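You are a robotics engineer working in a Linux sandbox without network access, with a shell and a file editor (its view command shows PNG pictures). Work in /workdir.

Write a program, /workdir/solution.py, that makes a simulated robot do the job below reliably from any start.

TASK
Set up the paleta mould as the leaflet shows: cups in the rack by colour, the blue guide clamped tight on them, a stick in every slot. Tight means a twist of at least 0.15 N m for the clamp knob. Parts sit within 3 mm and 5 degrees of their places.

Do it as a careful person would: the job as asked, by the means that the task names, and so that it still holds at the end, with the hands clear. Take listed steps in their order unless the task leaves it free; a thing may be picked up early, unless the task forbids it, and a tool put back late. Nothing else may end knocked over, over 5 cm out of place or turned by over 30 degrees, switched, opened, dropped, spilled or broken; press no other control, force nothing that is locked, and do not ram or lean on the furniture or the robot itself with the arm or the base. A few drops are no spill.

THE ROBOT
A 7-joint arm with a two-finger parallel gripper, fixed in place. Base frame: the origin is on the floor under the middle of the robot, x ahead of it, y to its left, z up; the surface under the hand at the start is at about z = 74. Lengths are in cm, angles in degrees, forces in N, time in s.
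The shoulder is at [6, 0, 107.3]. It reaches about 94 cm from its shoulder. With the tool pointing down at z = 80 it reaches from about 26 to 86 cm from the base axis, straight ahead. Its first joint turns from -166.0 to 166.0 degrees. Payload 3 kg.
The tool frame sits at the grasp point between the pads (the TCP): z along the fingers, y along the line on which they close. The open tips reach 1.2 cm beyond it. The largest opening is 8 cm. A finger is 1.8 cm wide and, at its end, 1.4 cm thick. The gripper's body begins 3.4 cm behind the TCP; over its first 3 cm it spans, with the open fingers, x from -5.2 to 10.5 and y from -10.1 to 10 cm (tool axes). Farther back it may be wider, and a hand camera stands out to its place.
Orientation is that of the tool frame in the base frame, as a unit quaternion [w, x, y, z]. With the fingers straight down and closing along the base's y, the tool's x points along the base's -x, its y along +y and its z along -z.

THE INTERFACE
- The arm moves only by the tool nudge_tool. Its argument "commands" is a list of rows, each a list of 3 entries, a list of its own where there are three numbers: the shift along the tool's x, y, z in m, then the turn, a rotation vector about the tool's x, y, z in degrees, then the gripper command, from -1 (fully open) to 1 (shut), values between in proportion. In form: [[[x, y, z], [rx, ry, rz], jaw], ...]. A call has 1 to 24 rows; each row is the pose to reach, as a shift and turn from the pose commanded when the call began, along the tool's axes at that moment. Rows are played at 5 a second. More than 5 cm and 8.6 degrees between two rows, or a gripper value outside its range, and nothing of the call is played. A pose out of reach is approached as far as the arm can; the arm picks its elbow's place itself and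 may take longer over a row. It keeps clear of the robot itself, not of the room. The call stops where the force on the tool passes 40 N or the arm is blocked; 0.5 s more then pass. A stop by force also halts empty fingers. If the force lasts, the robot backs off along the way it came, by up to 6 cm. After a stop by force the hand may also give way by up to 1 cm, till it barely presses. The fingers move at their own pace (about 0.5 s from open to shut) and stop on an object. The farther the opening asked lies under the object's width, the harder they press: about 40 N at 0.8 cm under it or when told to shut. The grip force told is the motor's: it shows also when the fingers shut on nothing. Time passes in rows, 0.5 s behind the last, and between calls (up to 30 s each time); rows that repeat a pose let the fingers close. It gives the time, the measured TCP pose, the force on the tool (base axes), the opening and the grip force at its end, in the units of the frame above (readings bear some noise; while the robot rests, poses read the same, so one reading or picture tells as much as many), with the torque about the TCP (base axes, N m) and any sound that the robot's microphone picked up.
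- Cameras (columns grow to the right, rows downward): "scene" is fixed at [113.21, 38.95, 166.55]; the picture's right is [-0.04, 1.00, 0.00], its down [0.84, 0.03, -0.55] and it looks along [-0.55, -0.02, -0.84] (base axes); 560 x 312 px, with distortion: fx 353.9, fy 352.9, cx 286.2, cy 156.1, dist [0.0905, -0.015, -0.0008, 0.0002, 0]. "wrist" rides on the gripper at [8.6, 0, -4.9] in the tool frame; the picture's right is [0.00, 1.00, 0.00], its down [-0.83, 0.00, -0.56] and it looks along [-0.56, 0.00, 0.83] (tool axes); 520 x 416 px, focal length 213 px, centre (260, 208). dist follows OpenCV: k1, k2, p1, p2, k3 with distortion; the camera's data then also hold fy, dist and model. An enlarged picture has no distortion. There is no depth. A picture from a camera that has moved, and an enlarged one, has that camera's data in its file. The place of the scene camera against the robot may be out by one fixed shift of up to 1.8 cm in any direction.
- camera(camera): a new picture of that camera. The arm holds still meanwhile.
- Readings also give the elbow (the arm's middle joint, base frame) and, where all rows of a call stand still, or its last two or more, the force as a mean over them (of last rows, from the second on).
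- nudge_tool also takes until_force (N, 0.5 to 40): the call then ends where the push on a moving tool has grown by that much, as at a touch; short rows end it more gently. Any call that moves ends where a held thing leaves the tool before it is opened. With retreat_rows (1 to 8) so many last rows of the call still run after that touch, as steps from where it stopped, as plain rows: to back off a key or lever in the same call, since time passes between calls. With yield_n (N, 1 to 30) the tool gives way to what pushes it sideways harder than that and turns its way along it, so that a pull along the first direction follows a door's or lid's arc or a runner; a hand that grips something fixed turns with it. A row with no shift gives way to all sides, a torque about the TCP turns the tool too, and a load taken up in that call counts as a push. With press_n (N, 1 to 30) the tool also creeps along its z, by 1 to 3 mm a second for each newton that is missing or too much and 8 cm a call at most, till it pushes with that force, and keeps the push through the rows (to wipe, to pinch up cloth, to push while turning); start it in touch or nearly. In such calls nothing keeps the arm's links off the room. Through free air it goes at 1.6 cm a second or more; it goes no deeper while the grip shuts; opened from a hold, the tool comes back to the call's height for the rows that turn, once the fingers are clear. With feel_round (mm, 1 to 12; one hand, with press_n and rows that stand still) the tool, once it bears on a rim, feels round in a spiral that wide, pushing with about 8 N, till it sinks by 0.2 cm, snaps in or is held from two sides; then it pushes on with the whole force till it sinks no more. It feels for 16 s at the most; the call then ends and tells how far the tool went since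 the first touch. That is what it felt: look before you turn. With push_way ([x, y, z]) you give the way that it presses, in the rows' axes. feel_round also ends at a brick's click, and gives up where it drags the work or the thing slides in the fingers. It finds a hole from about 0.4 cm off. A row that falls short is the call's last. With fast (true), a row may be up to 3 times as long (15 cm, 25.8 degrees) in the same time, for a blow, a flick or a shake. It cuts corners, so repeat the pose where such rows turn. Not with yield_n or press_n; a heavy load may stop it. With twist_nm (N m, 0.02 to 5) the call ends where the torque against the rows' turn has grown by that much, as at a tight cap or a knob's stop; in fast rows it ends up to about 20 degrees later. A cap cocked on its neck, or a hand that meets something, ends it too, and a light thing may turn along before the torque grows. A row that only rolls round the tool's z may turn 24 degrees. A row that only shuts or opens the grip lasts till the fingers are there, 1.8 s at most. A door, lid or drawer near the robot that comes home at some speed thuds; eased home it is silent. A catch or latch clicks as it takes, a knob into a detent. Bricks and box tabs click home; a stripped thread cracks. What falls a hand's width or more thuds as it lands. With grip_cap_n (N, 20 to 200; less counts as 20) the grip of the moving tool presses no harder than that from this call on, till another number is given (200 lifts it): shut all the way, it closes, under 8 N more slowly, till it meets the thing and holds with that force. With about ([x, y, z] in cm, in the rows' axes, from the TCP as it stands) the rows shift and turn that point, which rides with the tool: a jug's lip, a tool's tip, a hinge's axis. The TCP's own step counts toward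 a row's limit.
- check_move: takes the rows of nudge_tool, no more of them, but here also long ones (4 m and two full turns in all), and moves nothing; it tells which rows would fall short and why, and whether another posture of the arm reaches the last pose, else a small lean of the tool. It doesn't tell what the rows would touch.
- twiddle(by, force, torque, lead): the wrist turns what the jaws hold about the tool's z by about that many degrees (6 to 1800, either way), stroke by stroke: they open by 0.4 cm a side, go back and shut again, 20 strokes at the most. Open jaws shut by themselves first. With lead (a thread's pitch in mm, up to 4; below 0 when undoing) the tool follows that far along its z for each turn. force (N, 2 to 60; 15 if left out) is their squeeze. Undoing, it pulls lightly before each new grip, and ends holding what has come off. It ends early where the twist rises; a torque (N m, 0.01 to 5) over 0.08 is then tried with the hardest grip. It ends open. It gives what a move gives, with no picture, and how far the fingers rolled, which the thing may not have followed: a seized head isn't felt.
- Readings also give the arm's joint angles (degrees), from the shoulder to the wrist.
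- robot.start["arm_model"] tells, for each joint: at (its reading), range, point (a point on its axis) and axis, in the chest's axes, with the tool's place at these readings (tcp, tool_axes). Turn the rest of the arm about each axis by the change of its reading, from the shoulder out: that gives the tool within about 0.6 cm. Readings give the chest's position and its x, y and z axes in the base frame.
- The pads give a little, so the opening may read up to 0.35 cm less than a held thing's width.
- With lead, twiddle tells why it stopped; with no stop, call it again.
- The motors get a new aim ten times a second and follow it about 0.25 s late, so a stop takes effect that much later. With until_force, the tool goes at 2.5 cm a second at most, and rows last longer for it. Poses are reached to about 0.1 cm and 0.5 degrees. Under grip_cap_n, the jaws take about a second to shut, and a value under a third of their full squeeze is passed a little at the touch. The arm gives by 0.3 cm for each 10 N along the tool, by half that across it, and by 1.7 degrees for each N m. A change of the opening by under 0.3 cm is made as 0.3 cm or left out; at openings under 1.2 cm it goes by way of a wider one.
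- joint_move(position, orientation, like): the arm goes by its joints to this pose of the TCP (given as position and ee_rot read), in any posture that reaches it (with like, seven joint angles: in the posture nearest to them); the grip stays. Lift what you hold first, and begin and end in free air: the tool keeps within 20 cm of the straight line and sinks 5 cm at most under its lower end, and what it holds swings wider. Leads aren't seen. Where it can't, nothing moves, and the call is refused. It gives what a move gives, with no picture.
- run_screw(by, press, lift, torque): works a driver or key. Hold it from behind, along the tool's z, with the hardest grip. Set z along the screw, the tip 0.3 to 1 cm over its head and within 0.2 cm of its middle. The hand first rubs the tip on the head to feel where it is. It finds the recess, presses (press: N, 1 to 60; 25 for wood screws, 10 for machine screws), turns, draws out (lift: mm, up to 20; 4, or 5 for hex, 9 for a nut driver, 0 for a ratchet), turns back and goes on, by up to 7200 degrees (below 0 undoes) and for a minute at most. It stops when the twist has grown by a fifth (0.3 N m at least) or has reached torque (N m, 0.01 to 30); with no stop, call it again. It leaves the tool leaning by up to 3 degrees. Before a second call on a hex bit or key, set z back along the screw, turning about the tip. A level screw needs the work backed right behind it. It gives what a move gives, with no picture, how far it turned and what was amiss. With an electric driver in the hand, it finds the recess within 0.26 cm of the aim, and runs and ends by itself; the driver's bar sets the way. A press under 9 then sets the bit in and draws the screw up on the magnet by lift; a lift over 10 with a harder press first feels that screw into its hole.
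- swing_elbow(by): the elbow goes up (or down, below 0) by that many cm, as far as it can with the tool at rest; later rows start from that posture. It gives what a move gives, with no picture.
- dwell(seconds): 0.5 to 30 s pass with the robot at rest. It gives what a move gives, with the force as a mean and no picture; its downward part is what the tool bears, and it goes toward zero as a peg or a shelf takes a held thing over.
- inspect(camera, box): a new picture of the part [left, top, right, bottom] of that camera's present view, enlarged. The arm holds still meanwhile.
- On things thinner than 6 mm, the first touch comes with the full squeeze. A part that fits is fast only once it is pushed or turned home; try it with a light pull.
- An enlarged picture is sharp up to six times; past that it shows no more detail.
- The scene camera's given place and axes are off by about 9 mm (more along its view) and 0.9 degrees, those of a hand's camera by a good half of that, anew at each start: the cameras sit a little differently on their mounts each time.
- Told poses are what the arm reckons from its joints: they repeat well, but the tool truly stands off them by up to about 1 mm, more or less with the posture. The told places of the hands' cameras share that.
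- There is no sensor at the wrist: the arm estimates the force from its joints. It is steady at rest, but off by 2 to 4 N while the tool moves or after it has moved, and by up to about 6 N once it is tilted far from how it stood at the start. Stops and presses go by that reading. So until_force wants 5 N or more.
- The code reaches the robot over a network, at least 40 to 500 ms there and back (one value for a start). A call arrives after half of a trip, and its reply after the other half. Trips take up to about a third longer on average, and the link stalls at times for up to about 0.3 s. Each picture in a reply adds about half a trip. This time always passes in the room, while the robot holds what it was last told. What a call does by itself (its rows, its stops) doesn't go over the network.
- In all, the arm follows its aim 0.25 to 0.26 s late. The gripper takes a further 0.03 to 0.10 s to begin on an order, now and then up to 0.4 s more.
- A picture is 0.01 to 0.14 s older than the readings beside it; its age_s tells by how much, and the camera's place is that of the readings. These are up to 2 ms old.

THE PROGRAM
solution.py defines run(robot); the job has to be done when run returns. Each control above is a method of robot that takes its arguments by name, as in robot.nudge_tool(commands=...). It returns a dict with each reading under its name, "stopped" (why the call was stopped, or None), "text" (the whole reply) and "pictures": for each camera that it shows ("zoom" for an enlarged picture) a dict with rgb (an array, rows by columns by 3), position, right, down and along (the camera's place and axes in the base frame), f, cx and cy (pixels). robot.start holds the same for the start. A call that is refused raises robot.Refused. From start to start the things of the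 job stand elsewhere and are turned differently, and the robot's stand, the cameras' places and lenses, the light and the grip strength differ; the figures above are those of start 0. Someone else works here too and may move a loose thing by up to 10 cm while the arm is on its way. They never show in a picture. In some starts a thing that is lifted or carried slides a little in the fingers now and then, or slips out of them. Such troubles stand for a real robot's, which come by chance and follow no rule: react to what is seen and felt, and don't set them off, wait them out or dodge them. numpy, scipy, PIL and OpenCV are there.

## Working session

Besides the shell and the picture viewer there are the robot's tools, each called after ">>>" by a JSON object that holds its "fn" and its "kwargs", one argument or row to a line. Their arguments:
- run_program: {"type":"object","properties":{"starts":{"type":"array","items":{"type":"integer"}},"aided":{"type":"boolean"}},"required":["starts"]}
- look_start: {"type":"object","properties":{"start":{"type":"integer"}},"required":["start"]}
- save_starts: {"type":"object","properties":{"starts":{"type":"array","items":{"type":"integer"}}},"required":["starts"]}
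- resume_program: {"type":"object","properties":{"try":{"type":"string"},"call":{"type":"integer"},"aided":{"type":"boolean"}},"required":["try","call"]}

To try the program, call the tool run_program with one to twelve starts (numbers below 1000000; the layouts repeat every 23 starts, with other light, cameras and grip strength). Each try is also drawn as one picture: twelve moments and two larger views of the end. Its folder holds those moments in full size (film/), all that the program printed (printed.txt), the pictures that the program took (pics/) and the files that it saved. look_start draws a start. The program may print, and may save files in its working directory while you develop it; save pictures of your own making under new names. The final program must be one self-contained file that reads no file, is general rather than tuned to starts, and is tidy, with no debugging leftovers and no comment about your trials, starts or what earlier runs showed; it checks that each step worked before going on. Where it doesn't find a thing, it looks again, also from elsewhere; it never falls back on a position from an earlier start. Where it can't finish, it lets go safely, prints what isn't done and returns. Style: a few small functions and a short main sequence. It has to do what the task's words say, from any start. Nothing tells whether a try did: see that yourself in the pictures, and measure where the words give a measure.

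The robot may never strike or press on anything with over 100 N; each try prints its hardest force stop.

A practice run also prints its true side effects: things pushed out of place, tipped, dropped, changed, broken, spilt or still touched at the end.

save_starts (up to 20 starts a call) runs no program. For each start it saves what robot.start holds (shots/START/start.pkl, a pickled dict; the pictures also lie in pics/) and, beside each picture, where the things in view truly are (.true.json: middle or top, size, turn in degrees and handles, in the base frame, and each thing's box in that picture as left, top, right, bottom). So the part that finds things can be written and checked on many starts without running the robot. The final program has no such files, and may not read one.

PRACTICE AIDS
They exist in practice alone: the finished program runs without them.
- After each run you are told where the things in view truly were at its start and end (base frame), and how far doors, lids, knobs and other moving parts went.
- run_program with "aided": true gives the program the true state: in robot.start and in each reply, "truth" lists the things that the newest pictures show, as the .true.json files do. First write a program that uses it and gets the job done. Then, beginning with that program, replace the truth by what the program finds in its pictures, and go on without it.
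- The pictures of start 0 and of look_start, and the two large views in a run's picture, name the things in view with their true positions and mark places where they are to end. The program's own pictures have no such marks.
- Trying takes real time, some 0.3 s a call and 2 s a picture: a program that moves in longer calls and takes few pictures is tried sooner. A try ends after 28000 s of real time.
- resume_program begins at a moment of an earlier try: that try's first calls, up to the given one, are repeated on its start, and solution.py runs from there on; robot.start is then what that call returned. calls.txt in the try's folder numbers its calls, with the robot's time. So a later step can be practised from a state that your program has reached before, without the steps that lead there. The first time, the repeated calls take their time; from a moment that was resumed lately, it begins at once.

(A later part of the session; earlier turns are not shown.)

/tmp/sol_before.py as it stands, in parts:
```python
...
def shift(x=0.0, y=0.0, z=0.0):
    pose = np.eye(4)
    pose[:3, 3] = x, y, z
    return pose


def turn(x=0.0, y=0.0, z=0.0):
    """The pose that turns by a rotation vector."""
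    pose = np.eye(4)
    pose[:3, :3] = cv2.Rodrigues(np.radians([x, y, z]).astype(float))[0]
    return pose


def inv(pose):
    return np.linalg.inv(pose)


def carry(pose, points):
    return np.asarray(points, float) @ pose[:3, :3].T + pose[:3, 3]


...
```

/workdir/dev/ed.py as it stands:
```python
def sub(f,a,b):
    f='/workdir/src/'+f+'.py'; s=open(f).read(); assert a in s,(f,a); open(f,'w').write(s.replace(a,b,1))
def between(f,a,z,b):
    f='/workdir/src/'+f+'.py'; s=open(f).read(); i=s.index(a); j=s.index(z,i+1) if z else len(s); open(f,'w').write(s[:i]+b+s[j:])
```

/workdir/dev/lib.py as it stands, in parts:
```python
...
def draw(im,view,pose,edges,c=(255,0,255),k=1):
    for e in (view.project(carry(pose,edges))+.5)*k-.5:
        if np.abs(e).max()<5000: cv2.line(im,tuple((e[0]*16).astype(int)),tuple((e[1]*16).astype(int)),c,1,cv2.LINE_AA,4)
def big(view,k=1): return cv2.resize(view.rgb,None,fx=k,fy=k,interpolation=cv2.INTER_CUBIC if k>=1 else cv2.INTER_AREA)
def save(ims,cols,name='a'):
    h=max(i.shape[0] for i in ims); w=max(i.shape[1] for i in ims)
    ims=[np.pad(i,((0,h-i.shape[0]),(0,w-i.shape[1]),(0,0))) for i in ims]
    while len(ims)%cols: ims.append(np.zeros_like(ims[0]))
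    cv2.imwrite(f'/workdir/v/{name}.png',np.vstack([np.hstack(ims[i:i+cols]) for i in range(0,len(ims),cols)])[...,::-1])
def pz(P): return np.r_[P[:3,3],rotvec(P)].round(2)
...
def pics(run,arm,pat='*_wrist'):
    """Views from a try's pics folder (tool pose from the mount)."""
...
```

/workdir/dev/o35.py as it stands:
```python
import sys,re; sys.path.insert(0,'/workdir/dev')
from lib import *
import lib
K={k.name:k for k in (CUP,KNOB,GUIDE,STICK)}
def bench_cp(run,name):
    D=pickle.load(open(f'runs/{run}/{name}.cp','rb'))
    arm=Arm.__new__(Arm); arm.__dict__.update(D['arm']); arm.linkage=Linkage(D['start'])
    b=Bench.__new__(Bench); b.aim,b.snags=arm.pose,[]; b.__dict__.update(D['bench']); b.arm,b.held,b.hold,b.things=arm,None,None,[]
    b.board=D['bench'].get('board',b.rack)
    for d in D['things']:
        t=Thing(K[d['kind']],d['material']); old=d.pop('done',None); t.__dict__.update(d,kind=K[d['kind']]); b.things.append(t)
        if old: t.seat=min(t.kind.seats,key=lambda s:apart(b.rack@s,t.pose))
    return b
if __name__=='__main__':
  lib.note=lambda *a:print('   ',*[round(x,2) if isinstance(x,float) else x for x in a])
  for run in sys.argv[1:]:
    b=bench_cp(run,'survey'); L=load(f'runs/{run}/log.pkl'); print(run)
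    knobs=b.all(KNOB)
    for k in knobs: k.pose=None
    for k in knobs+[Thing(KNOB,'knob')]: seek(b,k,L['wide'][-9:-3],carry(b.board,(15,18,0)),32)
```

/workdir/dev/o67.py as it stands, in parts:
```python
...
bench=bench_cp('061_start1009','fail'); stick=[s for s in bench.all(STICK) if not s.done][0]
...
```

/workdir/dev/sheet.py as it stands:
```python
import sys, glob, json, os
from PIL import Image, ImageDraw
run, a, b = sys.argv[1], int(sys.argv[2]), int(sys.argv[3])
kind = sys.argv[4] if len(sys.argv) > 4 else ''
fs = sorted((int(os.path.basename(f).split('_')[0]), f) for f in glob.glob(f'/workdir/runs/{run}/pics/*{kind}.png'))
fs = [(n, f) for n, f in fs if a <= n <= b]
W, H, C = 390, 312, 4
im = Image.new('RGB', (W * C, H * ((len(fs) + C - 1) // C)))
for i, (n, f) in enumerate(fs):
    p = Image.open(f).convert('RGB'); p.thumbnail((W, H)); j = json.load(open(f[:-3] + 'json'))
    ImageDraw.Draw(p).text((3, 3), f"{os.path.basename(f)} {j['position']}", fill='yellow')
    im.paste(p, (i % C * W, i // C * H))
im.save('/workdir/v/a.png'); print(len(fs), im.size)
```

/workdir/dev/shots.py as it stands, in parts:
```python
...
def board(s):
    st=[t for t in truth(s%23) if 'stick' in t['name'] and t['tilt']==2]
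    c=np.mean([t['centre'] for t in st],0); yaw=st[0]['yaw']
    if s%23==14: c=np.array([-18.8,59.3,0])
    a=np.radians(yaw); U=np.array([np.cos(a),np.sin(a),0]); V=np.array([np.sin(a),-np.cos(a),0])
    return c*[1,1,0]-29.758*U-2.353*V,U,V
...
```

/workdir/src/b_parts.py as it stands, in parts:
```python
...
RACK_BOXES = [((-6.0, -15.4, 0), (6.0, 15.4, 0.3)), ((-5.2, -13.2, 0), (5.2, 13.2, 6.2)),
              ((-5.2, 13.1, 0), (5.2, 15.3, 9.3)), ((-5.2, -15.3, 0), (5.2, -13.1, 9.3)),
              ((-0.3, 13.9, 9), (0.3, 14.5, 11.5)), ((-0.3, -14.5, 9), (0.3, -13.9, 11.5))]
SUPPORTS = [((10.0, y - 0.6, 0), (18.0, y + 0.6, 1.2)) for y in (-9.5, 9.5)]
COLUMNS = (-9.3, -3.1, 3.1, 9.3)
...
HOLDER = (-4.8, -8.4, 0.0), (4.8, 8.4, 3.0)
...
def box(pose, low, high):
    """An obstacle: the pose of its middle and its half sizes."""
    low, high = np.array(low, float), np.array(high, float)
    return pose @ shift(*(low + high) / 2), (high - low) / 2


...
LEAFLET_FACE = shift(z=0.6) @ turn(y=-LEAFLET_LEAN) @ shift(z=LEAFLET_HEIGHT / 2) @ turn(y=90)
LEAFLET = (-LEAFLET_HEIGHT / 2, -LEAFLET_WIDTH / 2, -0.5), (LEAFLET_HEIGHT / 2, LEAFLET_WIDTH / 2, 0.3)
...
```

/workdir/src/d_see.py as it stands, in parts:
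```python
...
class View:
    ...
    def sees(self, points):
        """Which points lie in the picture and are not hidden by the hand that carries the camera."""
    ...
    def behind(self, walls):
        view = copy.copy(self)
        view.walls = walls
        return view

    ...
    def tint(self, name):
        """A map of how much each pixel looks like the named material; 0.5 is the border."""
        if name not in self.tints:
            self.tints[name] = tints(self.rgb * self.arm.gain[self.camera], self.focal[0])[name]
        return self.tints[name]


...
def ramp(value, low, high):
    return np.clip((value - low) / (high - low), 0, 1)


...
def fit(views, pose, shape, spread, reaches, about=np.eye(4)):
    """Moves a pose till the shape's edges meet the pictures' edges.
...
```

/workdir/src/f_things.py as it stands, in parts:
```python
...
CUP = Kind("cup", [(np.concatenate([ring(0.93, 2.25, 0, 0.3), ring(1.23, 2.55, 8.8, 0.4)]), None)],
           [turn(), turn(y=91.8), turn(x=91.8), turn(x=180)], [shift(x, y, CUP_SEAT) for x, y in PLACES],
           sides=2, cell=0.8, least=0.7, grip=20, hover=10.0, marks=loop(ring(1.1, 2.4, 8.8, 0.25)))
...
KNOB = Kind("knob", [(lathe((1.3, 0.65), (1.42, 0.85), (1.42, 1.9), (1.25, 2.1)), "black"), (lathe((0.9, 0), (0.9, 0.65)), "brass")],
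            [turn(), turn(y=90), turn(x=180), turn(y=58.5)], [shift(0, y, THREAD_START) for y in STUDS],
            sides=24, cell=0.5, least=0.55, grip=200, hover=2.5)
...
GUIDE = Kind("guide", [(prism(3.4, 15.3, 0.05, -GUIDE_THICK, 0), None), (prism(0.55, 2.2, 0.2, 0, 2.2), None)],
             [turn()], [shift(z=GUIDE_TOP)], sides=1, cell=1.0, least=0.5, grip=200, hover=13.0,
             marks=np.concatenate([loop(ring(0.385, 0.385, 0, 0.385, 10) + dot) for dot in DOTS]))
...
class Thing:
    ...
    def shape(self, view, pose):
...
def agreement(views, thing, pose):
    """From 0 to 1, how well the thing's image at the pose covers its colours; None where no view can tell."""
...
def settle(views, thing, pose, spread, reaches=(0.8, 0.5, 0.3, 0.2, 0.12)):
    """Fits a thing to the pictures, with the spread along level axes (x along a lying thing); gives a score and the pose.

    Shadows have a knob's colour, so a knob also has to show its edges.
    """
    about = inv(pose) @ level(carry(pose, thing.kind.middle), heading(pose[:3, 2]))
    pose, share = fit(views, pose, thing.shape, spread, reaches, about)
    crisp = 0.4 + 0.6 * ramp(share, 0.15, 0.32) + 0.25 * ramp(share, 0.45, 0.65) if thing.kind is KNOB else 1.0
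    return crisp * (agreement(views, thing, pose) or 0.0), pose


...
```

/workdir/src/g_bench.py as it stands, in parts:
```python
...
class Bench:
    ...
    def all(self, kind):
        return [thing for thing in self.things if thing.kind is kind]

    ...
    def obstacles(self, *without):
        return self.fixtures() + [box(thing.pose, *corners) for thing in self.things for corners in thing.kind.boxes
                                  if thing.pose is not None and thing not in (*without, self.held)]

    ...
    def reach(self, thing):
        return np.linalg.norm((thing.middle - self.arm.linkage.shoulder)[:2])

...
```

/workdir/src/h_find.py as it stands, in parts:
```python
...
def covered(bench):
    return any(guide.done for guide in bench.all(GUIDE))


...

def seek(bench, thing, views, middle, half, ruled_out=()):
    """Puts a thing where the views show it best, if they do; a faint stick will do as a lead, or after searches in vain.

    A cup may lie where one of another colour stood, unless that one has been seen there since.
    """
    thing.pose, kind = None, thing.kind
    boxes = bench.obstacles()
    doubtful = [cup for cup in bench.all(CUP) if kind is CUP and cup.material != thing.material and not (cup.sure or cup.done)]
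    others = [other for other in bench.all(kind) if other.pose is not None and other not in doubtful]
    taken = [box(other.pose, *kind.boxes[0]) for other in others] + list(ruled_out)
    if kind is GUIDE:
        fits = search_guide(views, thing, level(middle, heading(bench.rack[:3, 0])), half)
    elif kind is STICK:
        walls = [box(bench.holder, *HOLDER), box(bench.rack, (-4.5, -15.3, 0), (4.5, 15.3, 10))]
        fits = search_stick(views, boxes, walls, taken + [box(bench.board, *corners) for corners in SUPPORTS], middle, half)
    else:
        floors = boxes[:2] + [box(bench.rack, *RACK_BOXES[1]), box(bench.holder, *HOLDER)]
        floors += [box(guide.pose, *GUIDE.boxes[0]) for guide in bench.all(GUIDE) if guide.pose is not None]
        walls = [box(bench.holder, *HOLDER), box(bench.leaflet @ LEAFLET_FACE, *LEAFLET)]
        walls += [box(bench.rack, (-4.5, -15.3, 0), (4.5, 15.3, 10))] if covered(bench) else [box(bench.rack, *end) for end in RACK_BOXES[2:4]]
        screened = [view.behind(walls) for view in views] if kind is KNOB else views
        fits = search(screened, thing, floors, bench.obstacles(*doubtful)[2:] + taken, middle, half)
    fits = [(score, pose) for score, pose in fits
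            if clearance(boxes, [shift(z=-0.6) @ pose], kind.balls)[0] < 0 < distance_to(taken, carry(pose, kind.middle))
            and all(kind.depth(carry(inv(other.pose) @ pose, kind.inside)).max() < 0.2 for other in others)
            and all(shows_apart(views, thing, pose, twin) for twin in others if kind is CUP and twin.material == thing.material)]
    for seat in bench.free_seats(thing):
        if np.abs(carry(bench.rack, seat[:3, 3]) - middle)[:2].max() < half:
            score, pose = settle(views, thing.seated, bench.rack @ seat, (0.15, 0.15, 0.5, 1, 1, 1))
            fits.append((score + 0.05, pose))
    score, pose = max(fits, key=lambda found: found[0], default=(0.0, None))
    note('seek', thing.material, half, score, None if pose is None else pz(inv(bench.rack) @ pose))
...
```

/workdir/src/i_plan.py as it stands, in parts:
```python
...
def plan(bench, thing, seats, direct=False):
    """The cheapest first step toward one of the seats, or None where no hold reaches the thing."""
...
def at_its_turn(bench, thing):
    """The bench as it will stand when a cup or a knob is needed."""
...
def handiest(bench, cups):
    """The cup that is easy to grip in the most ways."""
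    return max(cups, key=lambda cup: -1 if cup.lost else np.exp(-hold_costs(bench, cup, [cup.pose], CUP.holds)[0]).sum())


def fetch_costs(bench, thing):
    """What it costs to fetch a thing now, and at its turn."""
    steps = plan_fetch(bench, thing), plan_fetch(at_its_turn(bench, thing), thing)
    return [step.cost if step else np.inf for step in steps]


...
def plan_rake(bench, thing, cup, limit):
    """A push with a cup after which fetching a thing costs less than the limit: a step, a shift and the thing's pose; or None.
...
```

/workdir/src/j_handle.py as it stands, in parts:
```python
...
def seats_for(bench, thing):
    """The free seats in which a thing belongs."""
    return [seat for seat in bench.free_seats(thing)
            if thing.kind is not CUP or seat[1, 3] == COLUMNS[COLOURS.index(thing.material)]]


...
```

View /workdir/v/a.png

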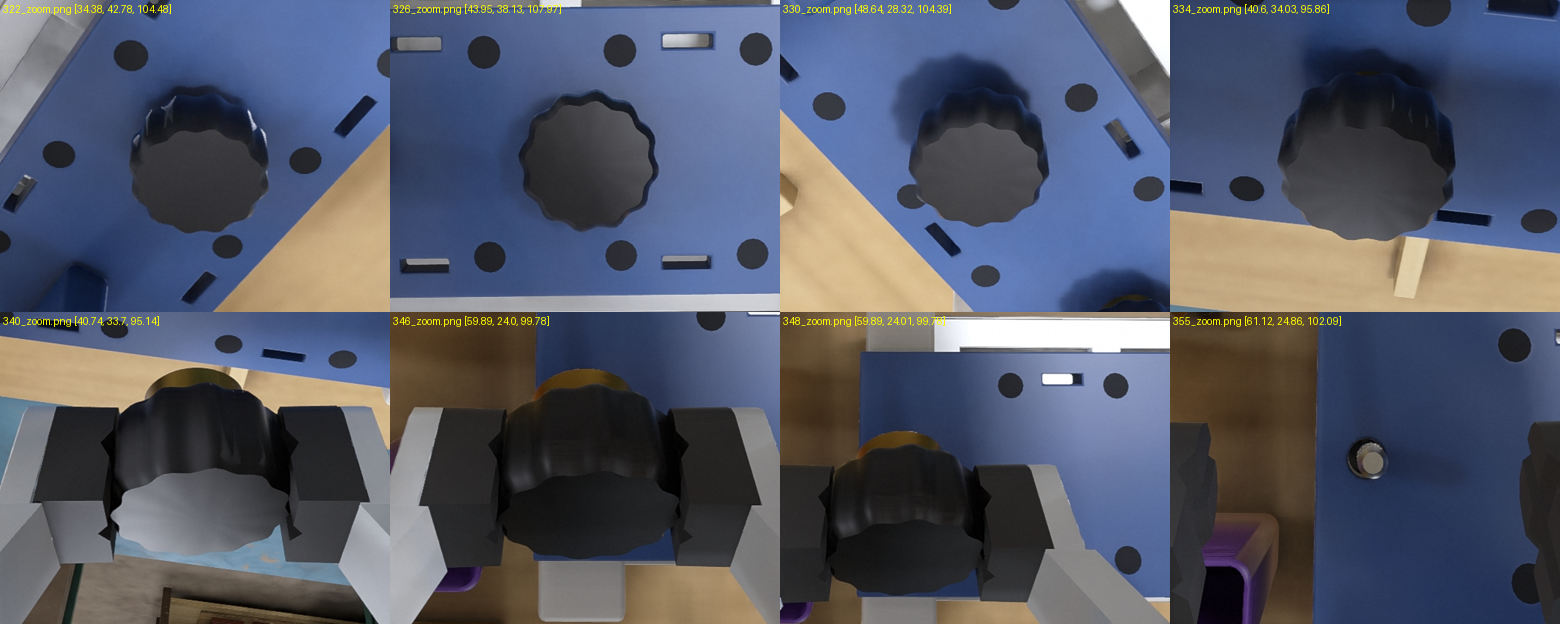

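```bash
cd /workdir && cat > dev/o41.py <<'E'
import sys,time; sys.path.insert(0,'/workdir/dev')
from lib import *
import lib
from o35 import bench_cp
lib.note=lambda *a:print('   ',*[round(x,2) if isinstance(x,float) else x for x in a])
b=bench_cp('072_start20','survey')
V={int(v.name.split('_')[0]):v for v in pics('072_start20',b.arm,'3[0-5]?_*')}
g=b.all(GUIDE)[0]; g.seat=GUIDE.seats[0]; g.pose=b.rack@g.seat
k0,k=b.all(KNOB); k0.seat=KNOB.seats[1]; k0.pose=b.rack@shift(z=-0.65)@k0.seat
W=[V[i] for i in (322,326,330)]
for v in W: v.width=4.1
orig=lib.search
def search(*a):
    r=orig(*a)
    for s,p in sorted(r,key=lambda x:-x[0])[:8]: print(round(s,2),'agree %.2f share %.2f'%(agreement(W,k,p),fit(W,p,k.shape,[.01]*6,[.12])[1]),pz(inv(b.rack)@p),round(p[2,2],2))
    return r
lib.search=search
seek(b,k,W,carry(b.rack,(0,7,11)),7)
P=b.rack@shift(0,7,10.1)
s,P2=settle(W,k,P,(1,1,.05,0,0,20)); print('upright',s,agreement(W,k,P2),fit(W,P2,k.shape,[.01]*6,[.12])[1],pz(inv(b.rack)@P2))
ims=[]
for v in W:
    im=big(v,1)
    for e,_ in k.shape(v,P2): draw(im,v,P2,e,(0,255,0))
    for e,_ in k.shape(v,k.pose): draw(im,v,k.pose,e)
    ims+=[im,np.uint8(255*np.dstack([v.tint('black'),v.tint('brass'),0*v.tint('brass')]))]
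save([cv2.resize(i,None,fx=.7,fy=.7) for i in ims[::2]+ims[1::2]],3)
E
python3 dev/o41.py
cat > dev/o42.py <<'E'
import sys,time; sys.path.insert(0,'/workdir/dev')
from lib import *
import lib
from o35 import bench_cp
b=bench_cp('072_start8','survey')
k0,k=b.all(KNOB); k0.pose=b.board@shift(-19.93,42.3,-1.24)
k.pose=b.rack@shift(24.33,8.34,-.06)@turn(-11.62,86.76,-1.67)
print(b.reach(k),fetch_costs(b,k),plan(at_its_turn(b,k),k,seats_for(b,k)))
cup=handiest(b,b.all(CUP)); print(plan_rake(b,k,cup,min(fetch_costs(b,k))-.6))
for P in (shift(24.39,8.31,-.03)@turn(-.63,87.64,8.69),shift(24.27,8.35,.07)@turn(-5.79,89.86,5.79)):
    k.pose=b.rack@P; r=plan_rake(b,k,cup,min(fetch_costs(b,k))-.6); print(fetch_costs(b,k),r and (r[0].cost,r[1]))
E
python3 dev/o42.py; sed -n 140,241p src/i_plan.py
```

```text
0.92 agree 0.90 share 0.49 [ -0.28   6.79  10.11   0.     0.   -36.35] 1.0
0.92 agree 0.90 share 0.47 [   0.68    6.78   10.46   63.22   -5.02 -160.07] 0.73
0.91 agree 0.90 share 0.47 [ -0.32   6.72  10.12  -3.62   0.09 -44.23] 1.0
0.86 agree 0.89 share 0.32 [  0.86   6.66  10.81 -85.03   5.04 151.82] 0.52
0.86 agree 0.89 share 0.37 [   0.84    6.92   10.83   84.98    5.11 -151.75] 0.52
0.85 agree 0.88 share 0.36 [  0.76   6.34  10.82 -77.23  16.56 137.91] 0.52
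0.85 agree 0.90 share 0.45 [  0.66   6.76  10.47 -64.49  -0.03 164.59] 0.73
0.84 agree 0.90 share 0.45 [  0.68   6.63  10.5  -62.42  -0.95 149.29] 0.71
    seek knob 7 0.92 [ -0.28   6.79  10.11   0.     0.   -36.35]
upright 0.9616594794634754 0.9047846006981834 0.50039375 [-0.29  6.79 10.11  0.    0.   -6.78]
88.81726943488059 [inf, inf] None
None
[inf, inf] None
[inf, inf] (np.float64(4.608369191890414), array([ 2.94, -5.8 ,  0.  ]))
    return later


def handiest(bench, cups):
    """The cup that is easy to grip in the most ways."""
    return max(cups, key=lambda cup: -1 if cup.lost else np.exp(-hold_costs(bench, cup, [cup.pose], CUP.holds)[0]).sum())


def fetch_costs(bench, thing):
    """What it costs to fetch a thing now, and at its turn."""
    steps = plan_fetch(bench, thing), plan_fetch(at_its_turn(bench, thing), thing)
    return [step.cost if step else np.inf for step in steps]


def pushed(thing, way, length, lever=0.0):
    """Where a thing ends when pushed so far along a heading; pushed to the left of its middle, it swings round like a trailer."""
    frame = level(thing.middle, way)
    back = carry(inv(frame) @ thing.pose, thing.kind.corners)[:, 0].min()
    slant, arm = np.arctan2(lever, -back), np.hypot(lever, back)
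    swing = 2 * np.arctan(np.tan(slant / 2) * np.exp(length * arm / (arm ** 2 + GYRATION ** 2))) - slant
    return frame @ shift(back + length, lever) @ turn(z=-np.degrees(swing)) @ shift(-back, -lever) @ inv(frame) @ thing.pose


def slides(bench, thing, pushes):
    """The pushes by which a thing could slide freely, each with the bench and the thing as they would then stand."""
    moved, trial, boxes = copy.copy(thing), copy.copy(bench), bench.obstacles(thing)
    trial.things = [moved if other is thing else other for other in bench.things]
    for way, length, lever in pushes:
        path = [pushed(thing, way, part, lever) for part in np.linspace(0, length, int(length) + 2)[1:]]
        moved.pose = path[-1]
        if clearance(boxes, shift(z=0.3) @ path, thing.kind.balls).min() > -0.1:
            yield (way, length, lever), trial, moved


def sweeps(bench, thing, cup, way, length, lever):
    """Steps in which a cup is set down behind a thing for a push: with its broad side, or with its narrow one to turn it."""
    (here,), (tools,) = hold_costs(bench, cup, [cup.pose], CUP.holds)
    frame, boxes = level(thing.middle, way), bench.obstacles(thing)
    walls = np.pad(np.linspace(*np.split(CUP.corners, 2), 30).reshape(-1, 3), ((0, 0), (0, 1)))
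    back, _, foot = carry(inv(frame) @ thing.pose, thing.kind.corners).min(0)
    face = shift(-2.25, 0.9 * np.sign(lever)) @ turn(z=90) if lever else shift(x=-0.9)
    sides, heights = [lever] if lever else (0, 0.9, -0.9, 1.6, -1.6), [0.4] + [TABLE_DROP + 0.3] * (thing.kind is CUP)
    for side, height, (heel, lean) in itertools.product(sides, heights, PUSHER_TILTS):
        start = frame @ shift(back - 0.5 - lean / 20, side, foot + height + abs(heel) / 27) @ turn(heel, lean) @ face
        end = shift(*frame[:3, 0] * (length + 0.5)) @ start
        path = between(start, end, 2) + [start]
        if min(clearance(boxes, shift(*frame[:3, 1] * miss) @ path, walls).min() for miss in (-0.4, 0.4)) > 0.2:
            costs = here + hold_costs(bench, cup, [start, end], CUP.holds)[0].sum(0)
            doubt = abs(side - lever) + height + (abs(heel) + lean) / 30
            yield Step(costs.min() + doubt, CUP.holds[costs.argmin()], tools[costs.argmin()], start), end[:3, 3] - start[:3, 3]


def plan_rake(bench, thing, cup, limit):
    """A push with a cup after which fetching a thing costs less than the limit: a step, a shift and the thing's pose; or None.

    With no limit, a push that brings the thing nearer, or gives it more room, will do for a start.
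    """
    pushes = list(itertools.product(heading(bench.board[:3, 0]) + np.arange(84, 277, 8), (2, 3.5, 6, 9, 13, 18), [0]))
    if thing.kind is CUP and abs(thing.pose[2, 2]) < 0.7:
        pushes += itertools.product(heading(thing.pose[:3, 2]) + np.array([18, -18, 162, -162]), (4, 7), [0])
        pushes += itertools.product(heading(thing.pose[:3, 2]) + np.array([90, -90]), (3, 4.5, 6, 8), (3.1, -3.1))
    walls, options = bench.obstacles(thing)[1:], []
    for push, trial, moved in slides(bench, thing, pushes):
        before, after = (bench.reach(one) - 3 * min(distance_to(walls, one.middle), 4.5) for one in (thing, moved))
        cost = min(*fetch_costs(trial, moved), 15 - (before - after) / 2 if after < before - 1 else np.inf)
        if cost < limit:
            options += [(2 * cost + step.cost + push[1] / 8, step, travel, moved.pose) for step, travel in sweeps(bench, thing, cup, *push)]
    return cheapest(options)


def plan_drag(bench, stick):
    """A tool pose with the shut fingertips on a stick, the elbow's swing, and a shift to where a hold reaches the stick; or None."""
    stances = [downward((0, 0, 0), heading(bench.rack[:3, 0]) + yaw, -lean) @ shift(*side * Y - FINGERTIP * (np.sign(lean), 1, 1))
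               for yaw in range(0, 360, 20) for lean in (-28, 10, 25, 32, 40) for side in (-0.7, 0.7)]
    tools, pulls = np.concatenate([shift(*carry(stick.pose, height * Z)) @ stances for height in (0.7, 3, 5.7, 8.4, 10.7)]), []
    for swing in (0, -60, 60):
        here = strain(bench, stick, tools, -2 * MARGIN, swing)
        best = np.argsort(here)[:min(np.isfinite(here).sum(), 60)]
        pushes = itertools.product(heading(bench.board[:3, 0]) + np.arange(0, 360, 15), (2, 4, 7, 11, 16, 22), [0]) if len(best) else []
        for (_, length, _), trial, moved in slides(bench, stick, pushes):
            travel = moved.middle - stick.middle
            costs = np.mean([strain(bench, stick, shift(*part) @ tools[best], -2 * MARGIN, swing) for part in np.linspace(0, travel, 6)], 0)
            step = np.isfinite(costs.min()) and plan(trial, moved, bench.free_seats(stick)[:2])
            if step:
                pulls.append((step.cost + 2 * costs.min() + length / 5, tools[best[costs.argmin()]], swing, travel))
        if pulls:
            break
    return cheapest(pulls)


def cheapest(options):
    """Of tuples that begin with a cost, the rest of the cheapest; None where none is finite."""
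    best = min(options, key=lambda option: option[0], default=[np.inf])
    return best[1:] if np.isfinite(best[0]) else None


def easiest(bench, poses, height=4.0):
    """Of these poses of the held thing and their likes, the one that the tool lowers it to most easily from that height, or None."""
    poses = [pose @ like for pose in poses for like in bench.held.kind.likes]
    tools = shift(z=0.3) @ np.array(poses) @ inv(bench.held.in_hand)
    costs = with_headroom(bench, strain(bench, bench.held, tools, bench.arm.width), tools, height)
    return poses[costs.argmin()] if np.isfinite(costs.min()) else None
```

View /workdir/v/a.png

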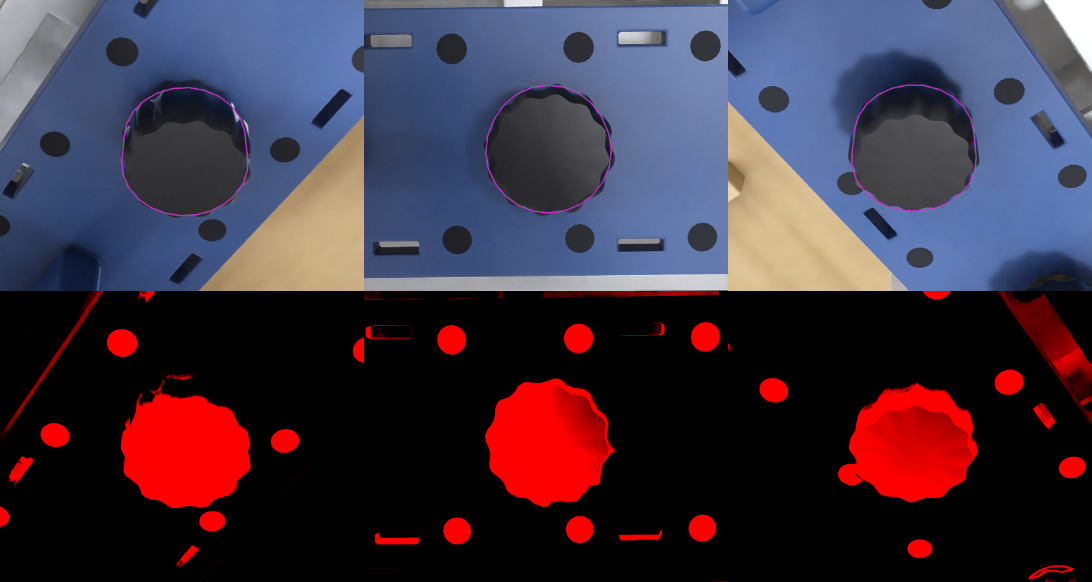

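```bash
cd /workdir && cat > /tmp/e4.py <<'E'
import sys; sys.path.insert(0,'/workdir/dev')
from ed import *
sub('f_things',''' + 0.25 * ramp(share, 0.45, 0.65) if''',''' if''')
between('h_find','''        walls = [box(bench.holder, *HOLDER), box(bench.leaflet @ LEAFLET_FACE, *LEAFLET)]''','''    fits = [(score, pose) for score, pose in fits
''','''        room = floors, bench.obstacles(*doubtful)[2:] + taken, middle, half
        fits = knob_leads(bench, views, thing, room) if kind is KNOB and half > 10 else search(views, thing, *room)
''')
sub('h_find','''def seek(bench, thing, views''','''def knob_leads(bench, views, knob, room):
    """Scores and poses for a knob in wide views, which count only where nothing big is in the way; a clear outline ranks higher."""
    walls = [box(bench.holder, *HOLDER), box(bench.leaflet @ LEAFLET_FACE, *LEAFLET)]
    walls += [box(bench.rack, *corners) for corners in ([COVERED_RACK] if covered(bench) else RACK_BOXES[2:4])]
    views = [view.behind(walls) for view in views]
    return [(score * (1 + 0.25 * ramp(fit(views, pose, knob.shape, [0.01] * 6, [0.12])[1], 0.45, 0.65)), pose)
            for score, pose in search(views, knob, *room)]


def seek(bench, thing, views''')
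sub('h_find','''box(bench.rack, (-4.5, -15.3, 0), (4.5, 15.3, 10))]''','''box(bench.rack, *COVERED_RACK)]''')
sub('b_parts','''SUPPORTS = ''','''COVERED_RACK = (-4.5, -15.3, 0), (4.5, 15.3, 10)
SUPPORTS = ''')
E
python3 /tmp/e4.py && sed -n '/^def knob_leads/,/^def read_pockets/p' src/h_find.py && (python3 dev/o36.py & python3 dev/o41.py; wait); python3 dev/sheet.py 072_start8 85 135 zoom; ls runs/072_start8/pics | grep png | awk -F_ '$1>=85 && $1<=135' | tr '\n' ' '; grep -n "thing.sure = thing.kind is CUP\|sure" src/h_find.py | head
```

```text
def knob_leads(bench, views, knob, room):
    """Scores and poses for a knob in wide views, which count only where nothing big is in the way; a clear outline ranks higher."""
    walls = [box(bench.holder, *HOLDER), box(bench.leaflet @ LEAFLET_FACE, *LEAFLET)]
    walls += [box(bench.rack, *corners) for corners in ([COVERED_RACK] if covered(bench) else RACK_BOXES[2:4])]
    views = [view.behind(walls) for view in views]
    return [(score * (1 + 0.25 * ramp(fit(views, pose, knob.shape, [0.01] * 6, [0.12])[1], 0.45, 0.65)), pose)
            for score, pose in search(views, knob, *room)]


def seek(bench, thing, views, middle, half, ruled_out=()):
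    """Puts a thing where the views show it best, if they do; a faint stick will do as a lead, or after searches in vain.

    A cup may lie where one of another colour stood, unless that one has been seen there since.
    """
    thing.pose, kind = None, thing.kind
    boxes = bench.obstacles()
    doubtful = [cup for cup in bench.all(CUP) if kind is CUP and cup.material != thing.material and not (cup.sure or cup.done)]
    others = [other for other in bench.all(kind) if other.pose is not None and other not in doubtful]
    taken = [box(other.pose, *kind.boxes[0]) for other in others] + list(ruled_out)
    if kind is GUIDE:
        fits = search_guide(views, thing, level(middle, heading(bench.rack[:3, 0])), half)
    elif kind is STICK:
        walls = [box(bench.holder, *HOLDER), box(bench.rack, *COVERED_RACK)]
        fits = search_stick(views, boxes, walls, taken + [box(bench.board, *corners) for corners in SUPPORTS], middle, half)
    else:
        floors = boxes[:2] + [box(bench.rack, *RACK_BOXES[1]), box(bench.holder, *HOLDER)]
        floors += [box(guide.pose, *GUIDE.boxes[0]) for guide in bench.all(GUIDE) if guide.pose is not None]
        room = floors, bench.obstacles(*doubtful)[2:] + taken, middle, half
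        fits = knob_leads(bench, views, thing, room) if kind is KNOB and half > 10 else search(views, thing, *room)
    fits = [(score, pose) for score, pose in fits
            if clearance(boxes, [shift(z=-0.6) @ pose], kind.balls)[0] < 0 < distance_to(taken, carry(pose, kind.middle))
            and all(kind.depth(carry(inv(other.pose) @ pose, kind.inside)).max() < 0.2 for other in others)
            and all(shows_apart(views, thing, pose, twin) for twin in others if kind is CUP and twin.material == thing.material)]
    for seat in bench.free_seats(thing):
        if np.abs(carry(bench.rack, seat[:3, 3]) - middle)[:2].max() < half:
            score, pose = settle(views, thing.seated, bench.rack @ seat, (0.15, 0.15, 0.5, 1, 1, 1))
            fits.append((score + 0.05, pose))
    score, pose = max(fits, key=lambda found: found[0], default=(0.0, None))
    note('seek', thing.material, half, score, None if pose is None else pz(inv(bench.rack) @ pose))
    if score > kind.least - (0.18 if half > 10 else 0.05 * min(thing.searches, 2)) * (kind is STICK):
        thing.pose = pose
    return thing.pose is not None


def read_pockets(bench):
0.9 agree 0.90 share 0.49 [ -0.28   6.79  10.11   0.     0.   -36.35] 1.0
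0.86 agree 0.89 share 0.32 [  0.86   6.66  10.81 -85.03   5.04 151.82] 0.52
0.86 agree 0.89 share 0.37 [   0.84    6.92   10.83   84.98    5.11 -151.75] 0.52
0.85 agree 0.88 share 0.36 [  0.76   6.34  10.82 -77.23  16.56 137.91] 0.52
0.84 agree 0.90 share 0.45 [  0.66   6.76  10.47 -64.49  -0.03 164.59] 0.73
0.84 agree 0.90 share 0.47 [ -0.32   6.72  10.12  -3.62   0.09 -44.23] 1.0
0.84 agree 0.90 share 0.47 [   0.68    6.78   10.46   63.22   -5.02 -160.07] 0.73
0.84 agree 0.90 share 0.45 [  0.68   6.63  10.5  -62.42  -0.95 149.29] 0.71
    seek knob 7 0.9 [ -0.28   6.79  10.11   0.     0.   -36.35]
upright 0.9047846006981834 0.9047846006981834 0.50039375 [-0.29  6.79 10.11  0.    0.   -6.78]
    seek knob 20 0.72 [  1.08 -18.4    2.11 165.12 -71.65  -0.  ]
(756, 759, 763) True 2.6
    seek knob 62 0.77 [ 22.6   59.47  -0.66  31.51   7.46 -47.41]
(768, 771, 774, 777, 780, 782, 785, 786) True 10.5
    seek knob 62 0.78 [  1.1  -18.34   2.08 166.26 -68.97  -0.  ]
(821, 824, 827, 831, 833, 836, 838, 841, 842) True 11.7
8 (1560, 624)
089_wrist.png 090_zoom.png 093_wrist.png 094_zoom.png 097_wrist.png 099_zoom.png 106_wrist.png 107_zoom.png 110_wrist.png 111_zoom.png 115_wrist.png 116_zoom.png 123_wrist.png 129_wrist.png 132_wrist.png 133_wrist.png 134_zoom.png 135_zoom.png 36:def measure_guide(bench):
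57:def measure_fixtures(bench, first, views):
58:    """Measures board, rack, holder and leaflet, and corrects the scene camera's place by them."""
66:        measure_rack(bench)
82:def measure_rack(bench):
94:    """Whether the rack is still in its place, as seen from where the hand is; measures it closely at the spots.
127:    doubtful = [cup for cup in bench.all(CUP) if kind is CUP and cup.material != thing.material and not (cup.sure or cup.done)]
156:    """Measures the sticks that stand in the holder; one that should be there and is not is astray. Gives the views."""
170:            stick.sure = bool(poses) and (stick.astray or apart(poses[-1], stick.pose) < 1)
171:            stick.pose, stick.astray = poses.pop() if stick.sure else stick.pose, not stick.sure
```

```bash
cd /workdir && cat > dev/o42.py <<'E'
import sys,time; sys.path.insert(0,'/workdir/dev')
from lib import *
import lib
from o35 import bench_cp
lib.note=lambda *a:print('   ',*[round(x,2) if isinstance(x,float) else x for x in a])
b=bench_cp('072_start8','survey')
k0,k=b.all(KNOB); k0.pose=b.board@shift(-19.93,42.3,-1.24)
Z_=[v for v in pics('072_start8',b.arm,'[12]??_zoom')]
for v in Z_: v.width=4.3
cup=handiest(b,b.all(CUP)); m=carry(b.rack,(25.3,8.3,1.4))
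Z_=[v for v in Z_ if v.sees(m[None])[0]]; print([v.name for v in Z_[:18]])
for i in range(int(sys.argv[1]),18,6):
    seek(b,k,Z_[i:i+3],m,7); t=time.time()
    r=plan_rake(b,k,cup,min(fetch_costs(b,k))-.6); print(b.reach(k),r and (r[0].cost,r[1]),round(time.time()-t))
E
python3 dev/o42.py 0 > /tmp/a & python3 dev/o42.py 3 > /tmp/b; wait; cat /tmp/a /tmp/b
```

```text
['107_zoom', '111_zoom', '116_zoom', '205_zoom', '210_zoom', '214_zoom', '219_zoom', '223_zoom', '227_zoom', '233_zoom', '237_zoom', '241_zoom', '246_zoom', '252_zoom', '256_zoom', '261_zoom', '265_zoom', '269_zoom']
    seek knob 7 0.8 [24.25  8.37  0.07 -4.44 89.92  4.44]
88.74307481335318 (np.float64(4.605368491768273), array([ 2.94, -5.8 ,  0.  ])) 84
    seek knob 7 0.81 [24.26  8.32  0.07 -6.2  89.84  6.2 ]
88.7500752548317 (np.float64(4.607686501741337), array([ 2.94, -5.8 ,  0.  ])) 84
    seek knob 7 0.81 [24.25  8.34  0.09 -4.65 89.91  4.65]
88.73613872091384 (np.float64(4.594743635558313), array([ 2.94, -5.8 ,  0.  ])) 88
['107_zoom', '111_zoom', '116_zoom', '205_zoom', '210_zoom', '214_zoom', '219_zoom', '223_zoom', '227_zoom', '233_zoom', '237_zoom', '241_zoom', '246_zoom', '252_zoom', '256_zoom', '261_zoom', '265_zoom', '269_zoom']
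    seek knob 7 0.8 [24.23  8.35  0.08 -3.77 89.94  3.77]
88.72221400009688 (np.float64(4.5965929005300294), array([ 2.94, -5.8 ,  0.  ])) 86
    seek knob 7 0.8 [24.26  8.3   0.07 -5.74 89.87  5.74]
88.74496022487159 (np.float64(4.606502980540172), array([ 2.94, -5.8 ,  0.  ])) 83
    seek knob 7 0.8 [24.29  8.33  0.04 -5.08 89.9   5.08]
88.77255938327438 (np.float64(4.627191797141684), array([ 2.94, -5.8 ,  0.  ])) 81
```

```bash
cd /workdir && dev/final; cp solution.py final_v6.py; python3 -m pyflakes solution.py 2>&1 | head; grep -nE "note\('|keep\(|LOG|checkpoint|open\(" solution.py | head; diff final_v5.py final_v6.py | grep -c '^[<>]'; diff final_v5.py final_v6.py | grep '^>' | cut -c1-160; awk 'length>150' solution.py | wc -l
```

```text
  2372  15571 120658 solution.py
python3.13: No module named pyflakes
92
> COVERED_RACK = (-4.5, -15.3, 0), (4.5, 15.3, 10)
> GAZE = np.array([-0.56, 0.0, 0.83])
> LEAFLET = (-LEAFLET_HEIGHT / 2, -LEAFLET_WIDTH / 2, -0.5), (LEAFLET_HEIGHT / 2, LEAFLET_WIDTH / 2, 0.3)
>     """One picture with its camera, and the boxes that are known to block it."""
> 
>     walls = ()
>     def behind(self, walls):
>         view = copy.copy(self)
>         view.walls = walls
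>         return view
> 
> def in_sight(view, walls, points):
>     """Which points the view shows, and not behind one of the boxes."""
>     seen = view.sees(points)
>     for pose, half in walls:
>         eye, local = carry(inv(pose), view.pose[:3, 3]), carry(inv(pose), points[seen])
>         low, high = (-half - eye) / (local - eye), (half - eye) / (local - eye)
>         seen[seen.copy()] = np.minimum(low, high).max(-1) > np.minimum(np.maximum(low, high).min(-1), 0.97)
>     return seen
> 
> 
>     seen = in_sight(view, view.walls, carry(pose, points))
>         """Ways to grip across a width: tilted from the part's axis, and drawn back toward the fingertips.
> 
>         A final hold is one to seat the part from; for that the camera has to look down on the seat.
>         """
>                     self.holds.append(Hold(pose, width, cost + 0.2 * back + ramp(bite, 0.6, 0), final and pose[2, :3] @ GAZE < -0.4))
>     """How much the picture shows the material at the points, and where no wall and no other cup is in the way."""
>     return value, in_sight(view, view.walls, points) & (view.sample(view.tint("cup"), points) - value < 0.5)
>         boxes.append(box(self.leaflet @ LEAFLET_FACE, *LEAFLET))
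> def knob_leads(bench, views, knob, room):
>     """Scores and poses for a knob in wide views, which count only where nothing big is in the way; a clear outline ranks higher."""
>     walls = [box(bench.holder, *HOLDER), box(bench.leaflet @ LEAFLET_FACE, *LEAFLET)]
>     walls += [box(bench.rack, *corners) for corners in ([COVERED_RACK] if covered(bench) else RACK_BOXES[2:4])]
>     views = [view.behind(walls) for view in views]
>     return [(score * (1 + 0.25 * ramp(fit(views, pose, knob.shape, [0.01] * 6, [0.12])[1], 0.45, 0.65)), pose)
>             for score, pose in search(views, knob, *room)]
> 
> 
>         walls = [box(bench.holder, *HOLDER), box(bench.rack, *COVERED_RACK)]
>         room = floors, bench.obstacles(*doubtful)[2:] + taken, middle, half
>         fits = knob_leads(bench, views, thing, room) if kind is KNOB and half > 10 else search(views, thing, *room)
> def scour(bench, thing, stands, ruled_out):
>     """Tours the table and inspects the likeliest places one after another; True once the thing is measured."""
>     views = list(tour(bench, stands)) + [bench.arm.look("scene")]
>     for _ in range(3):
>         if not seek(bench, thing, views, carry(bench.board, (8, 0, 0)), 62, ruled_out):
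>             break
>         lead = box(thing.pose, thing.kind.low, thing.kind.high)
>         with contextlib.suppress(Trouble):
>             if inspect_round(bench, thing, ruled_out):
>                 return True
>         ruled_out.append(lead)
>     return False
> 
> 
>         if (thing.pose is not None and inspect_round(bench, thing, ruled_out)
>                 or any(scour(bench, thing, stands, ruled_out) for stands in (RACK_VIEWS[1:3] + WIDE_VIEWS, FAR_VIEWS))):
>             thing.sure, thing.astray = True, False
>             return
>     """Sets the knob on a stud; where it catches, the hand feels round for the hole. One that sinks far to one side has slid off."""
>         miss = (arm.pose @ knob.in_hand - goal)[:3, 3]
>         if holding(bench) and miss[2] < 0.35 and np.hypot(*miss[:2]) < 0.42:
0
```

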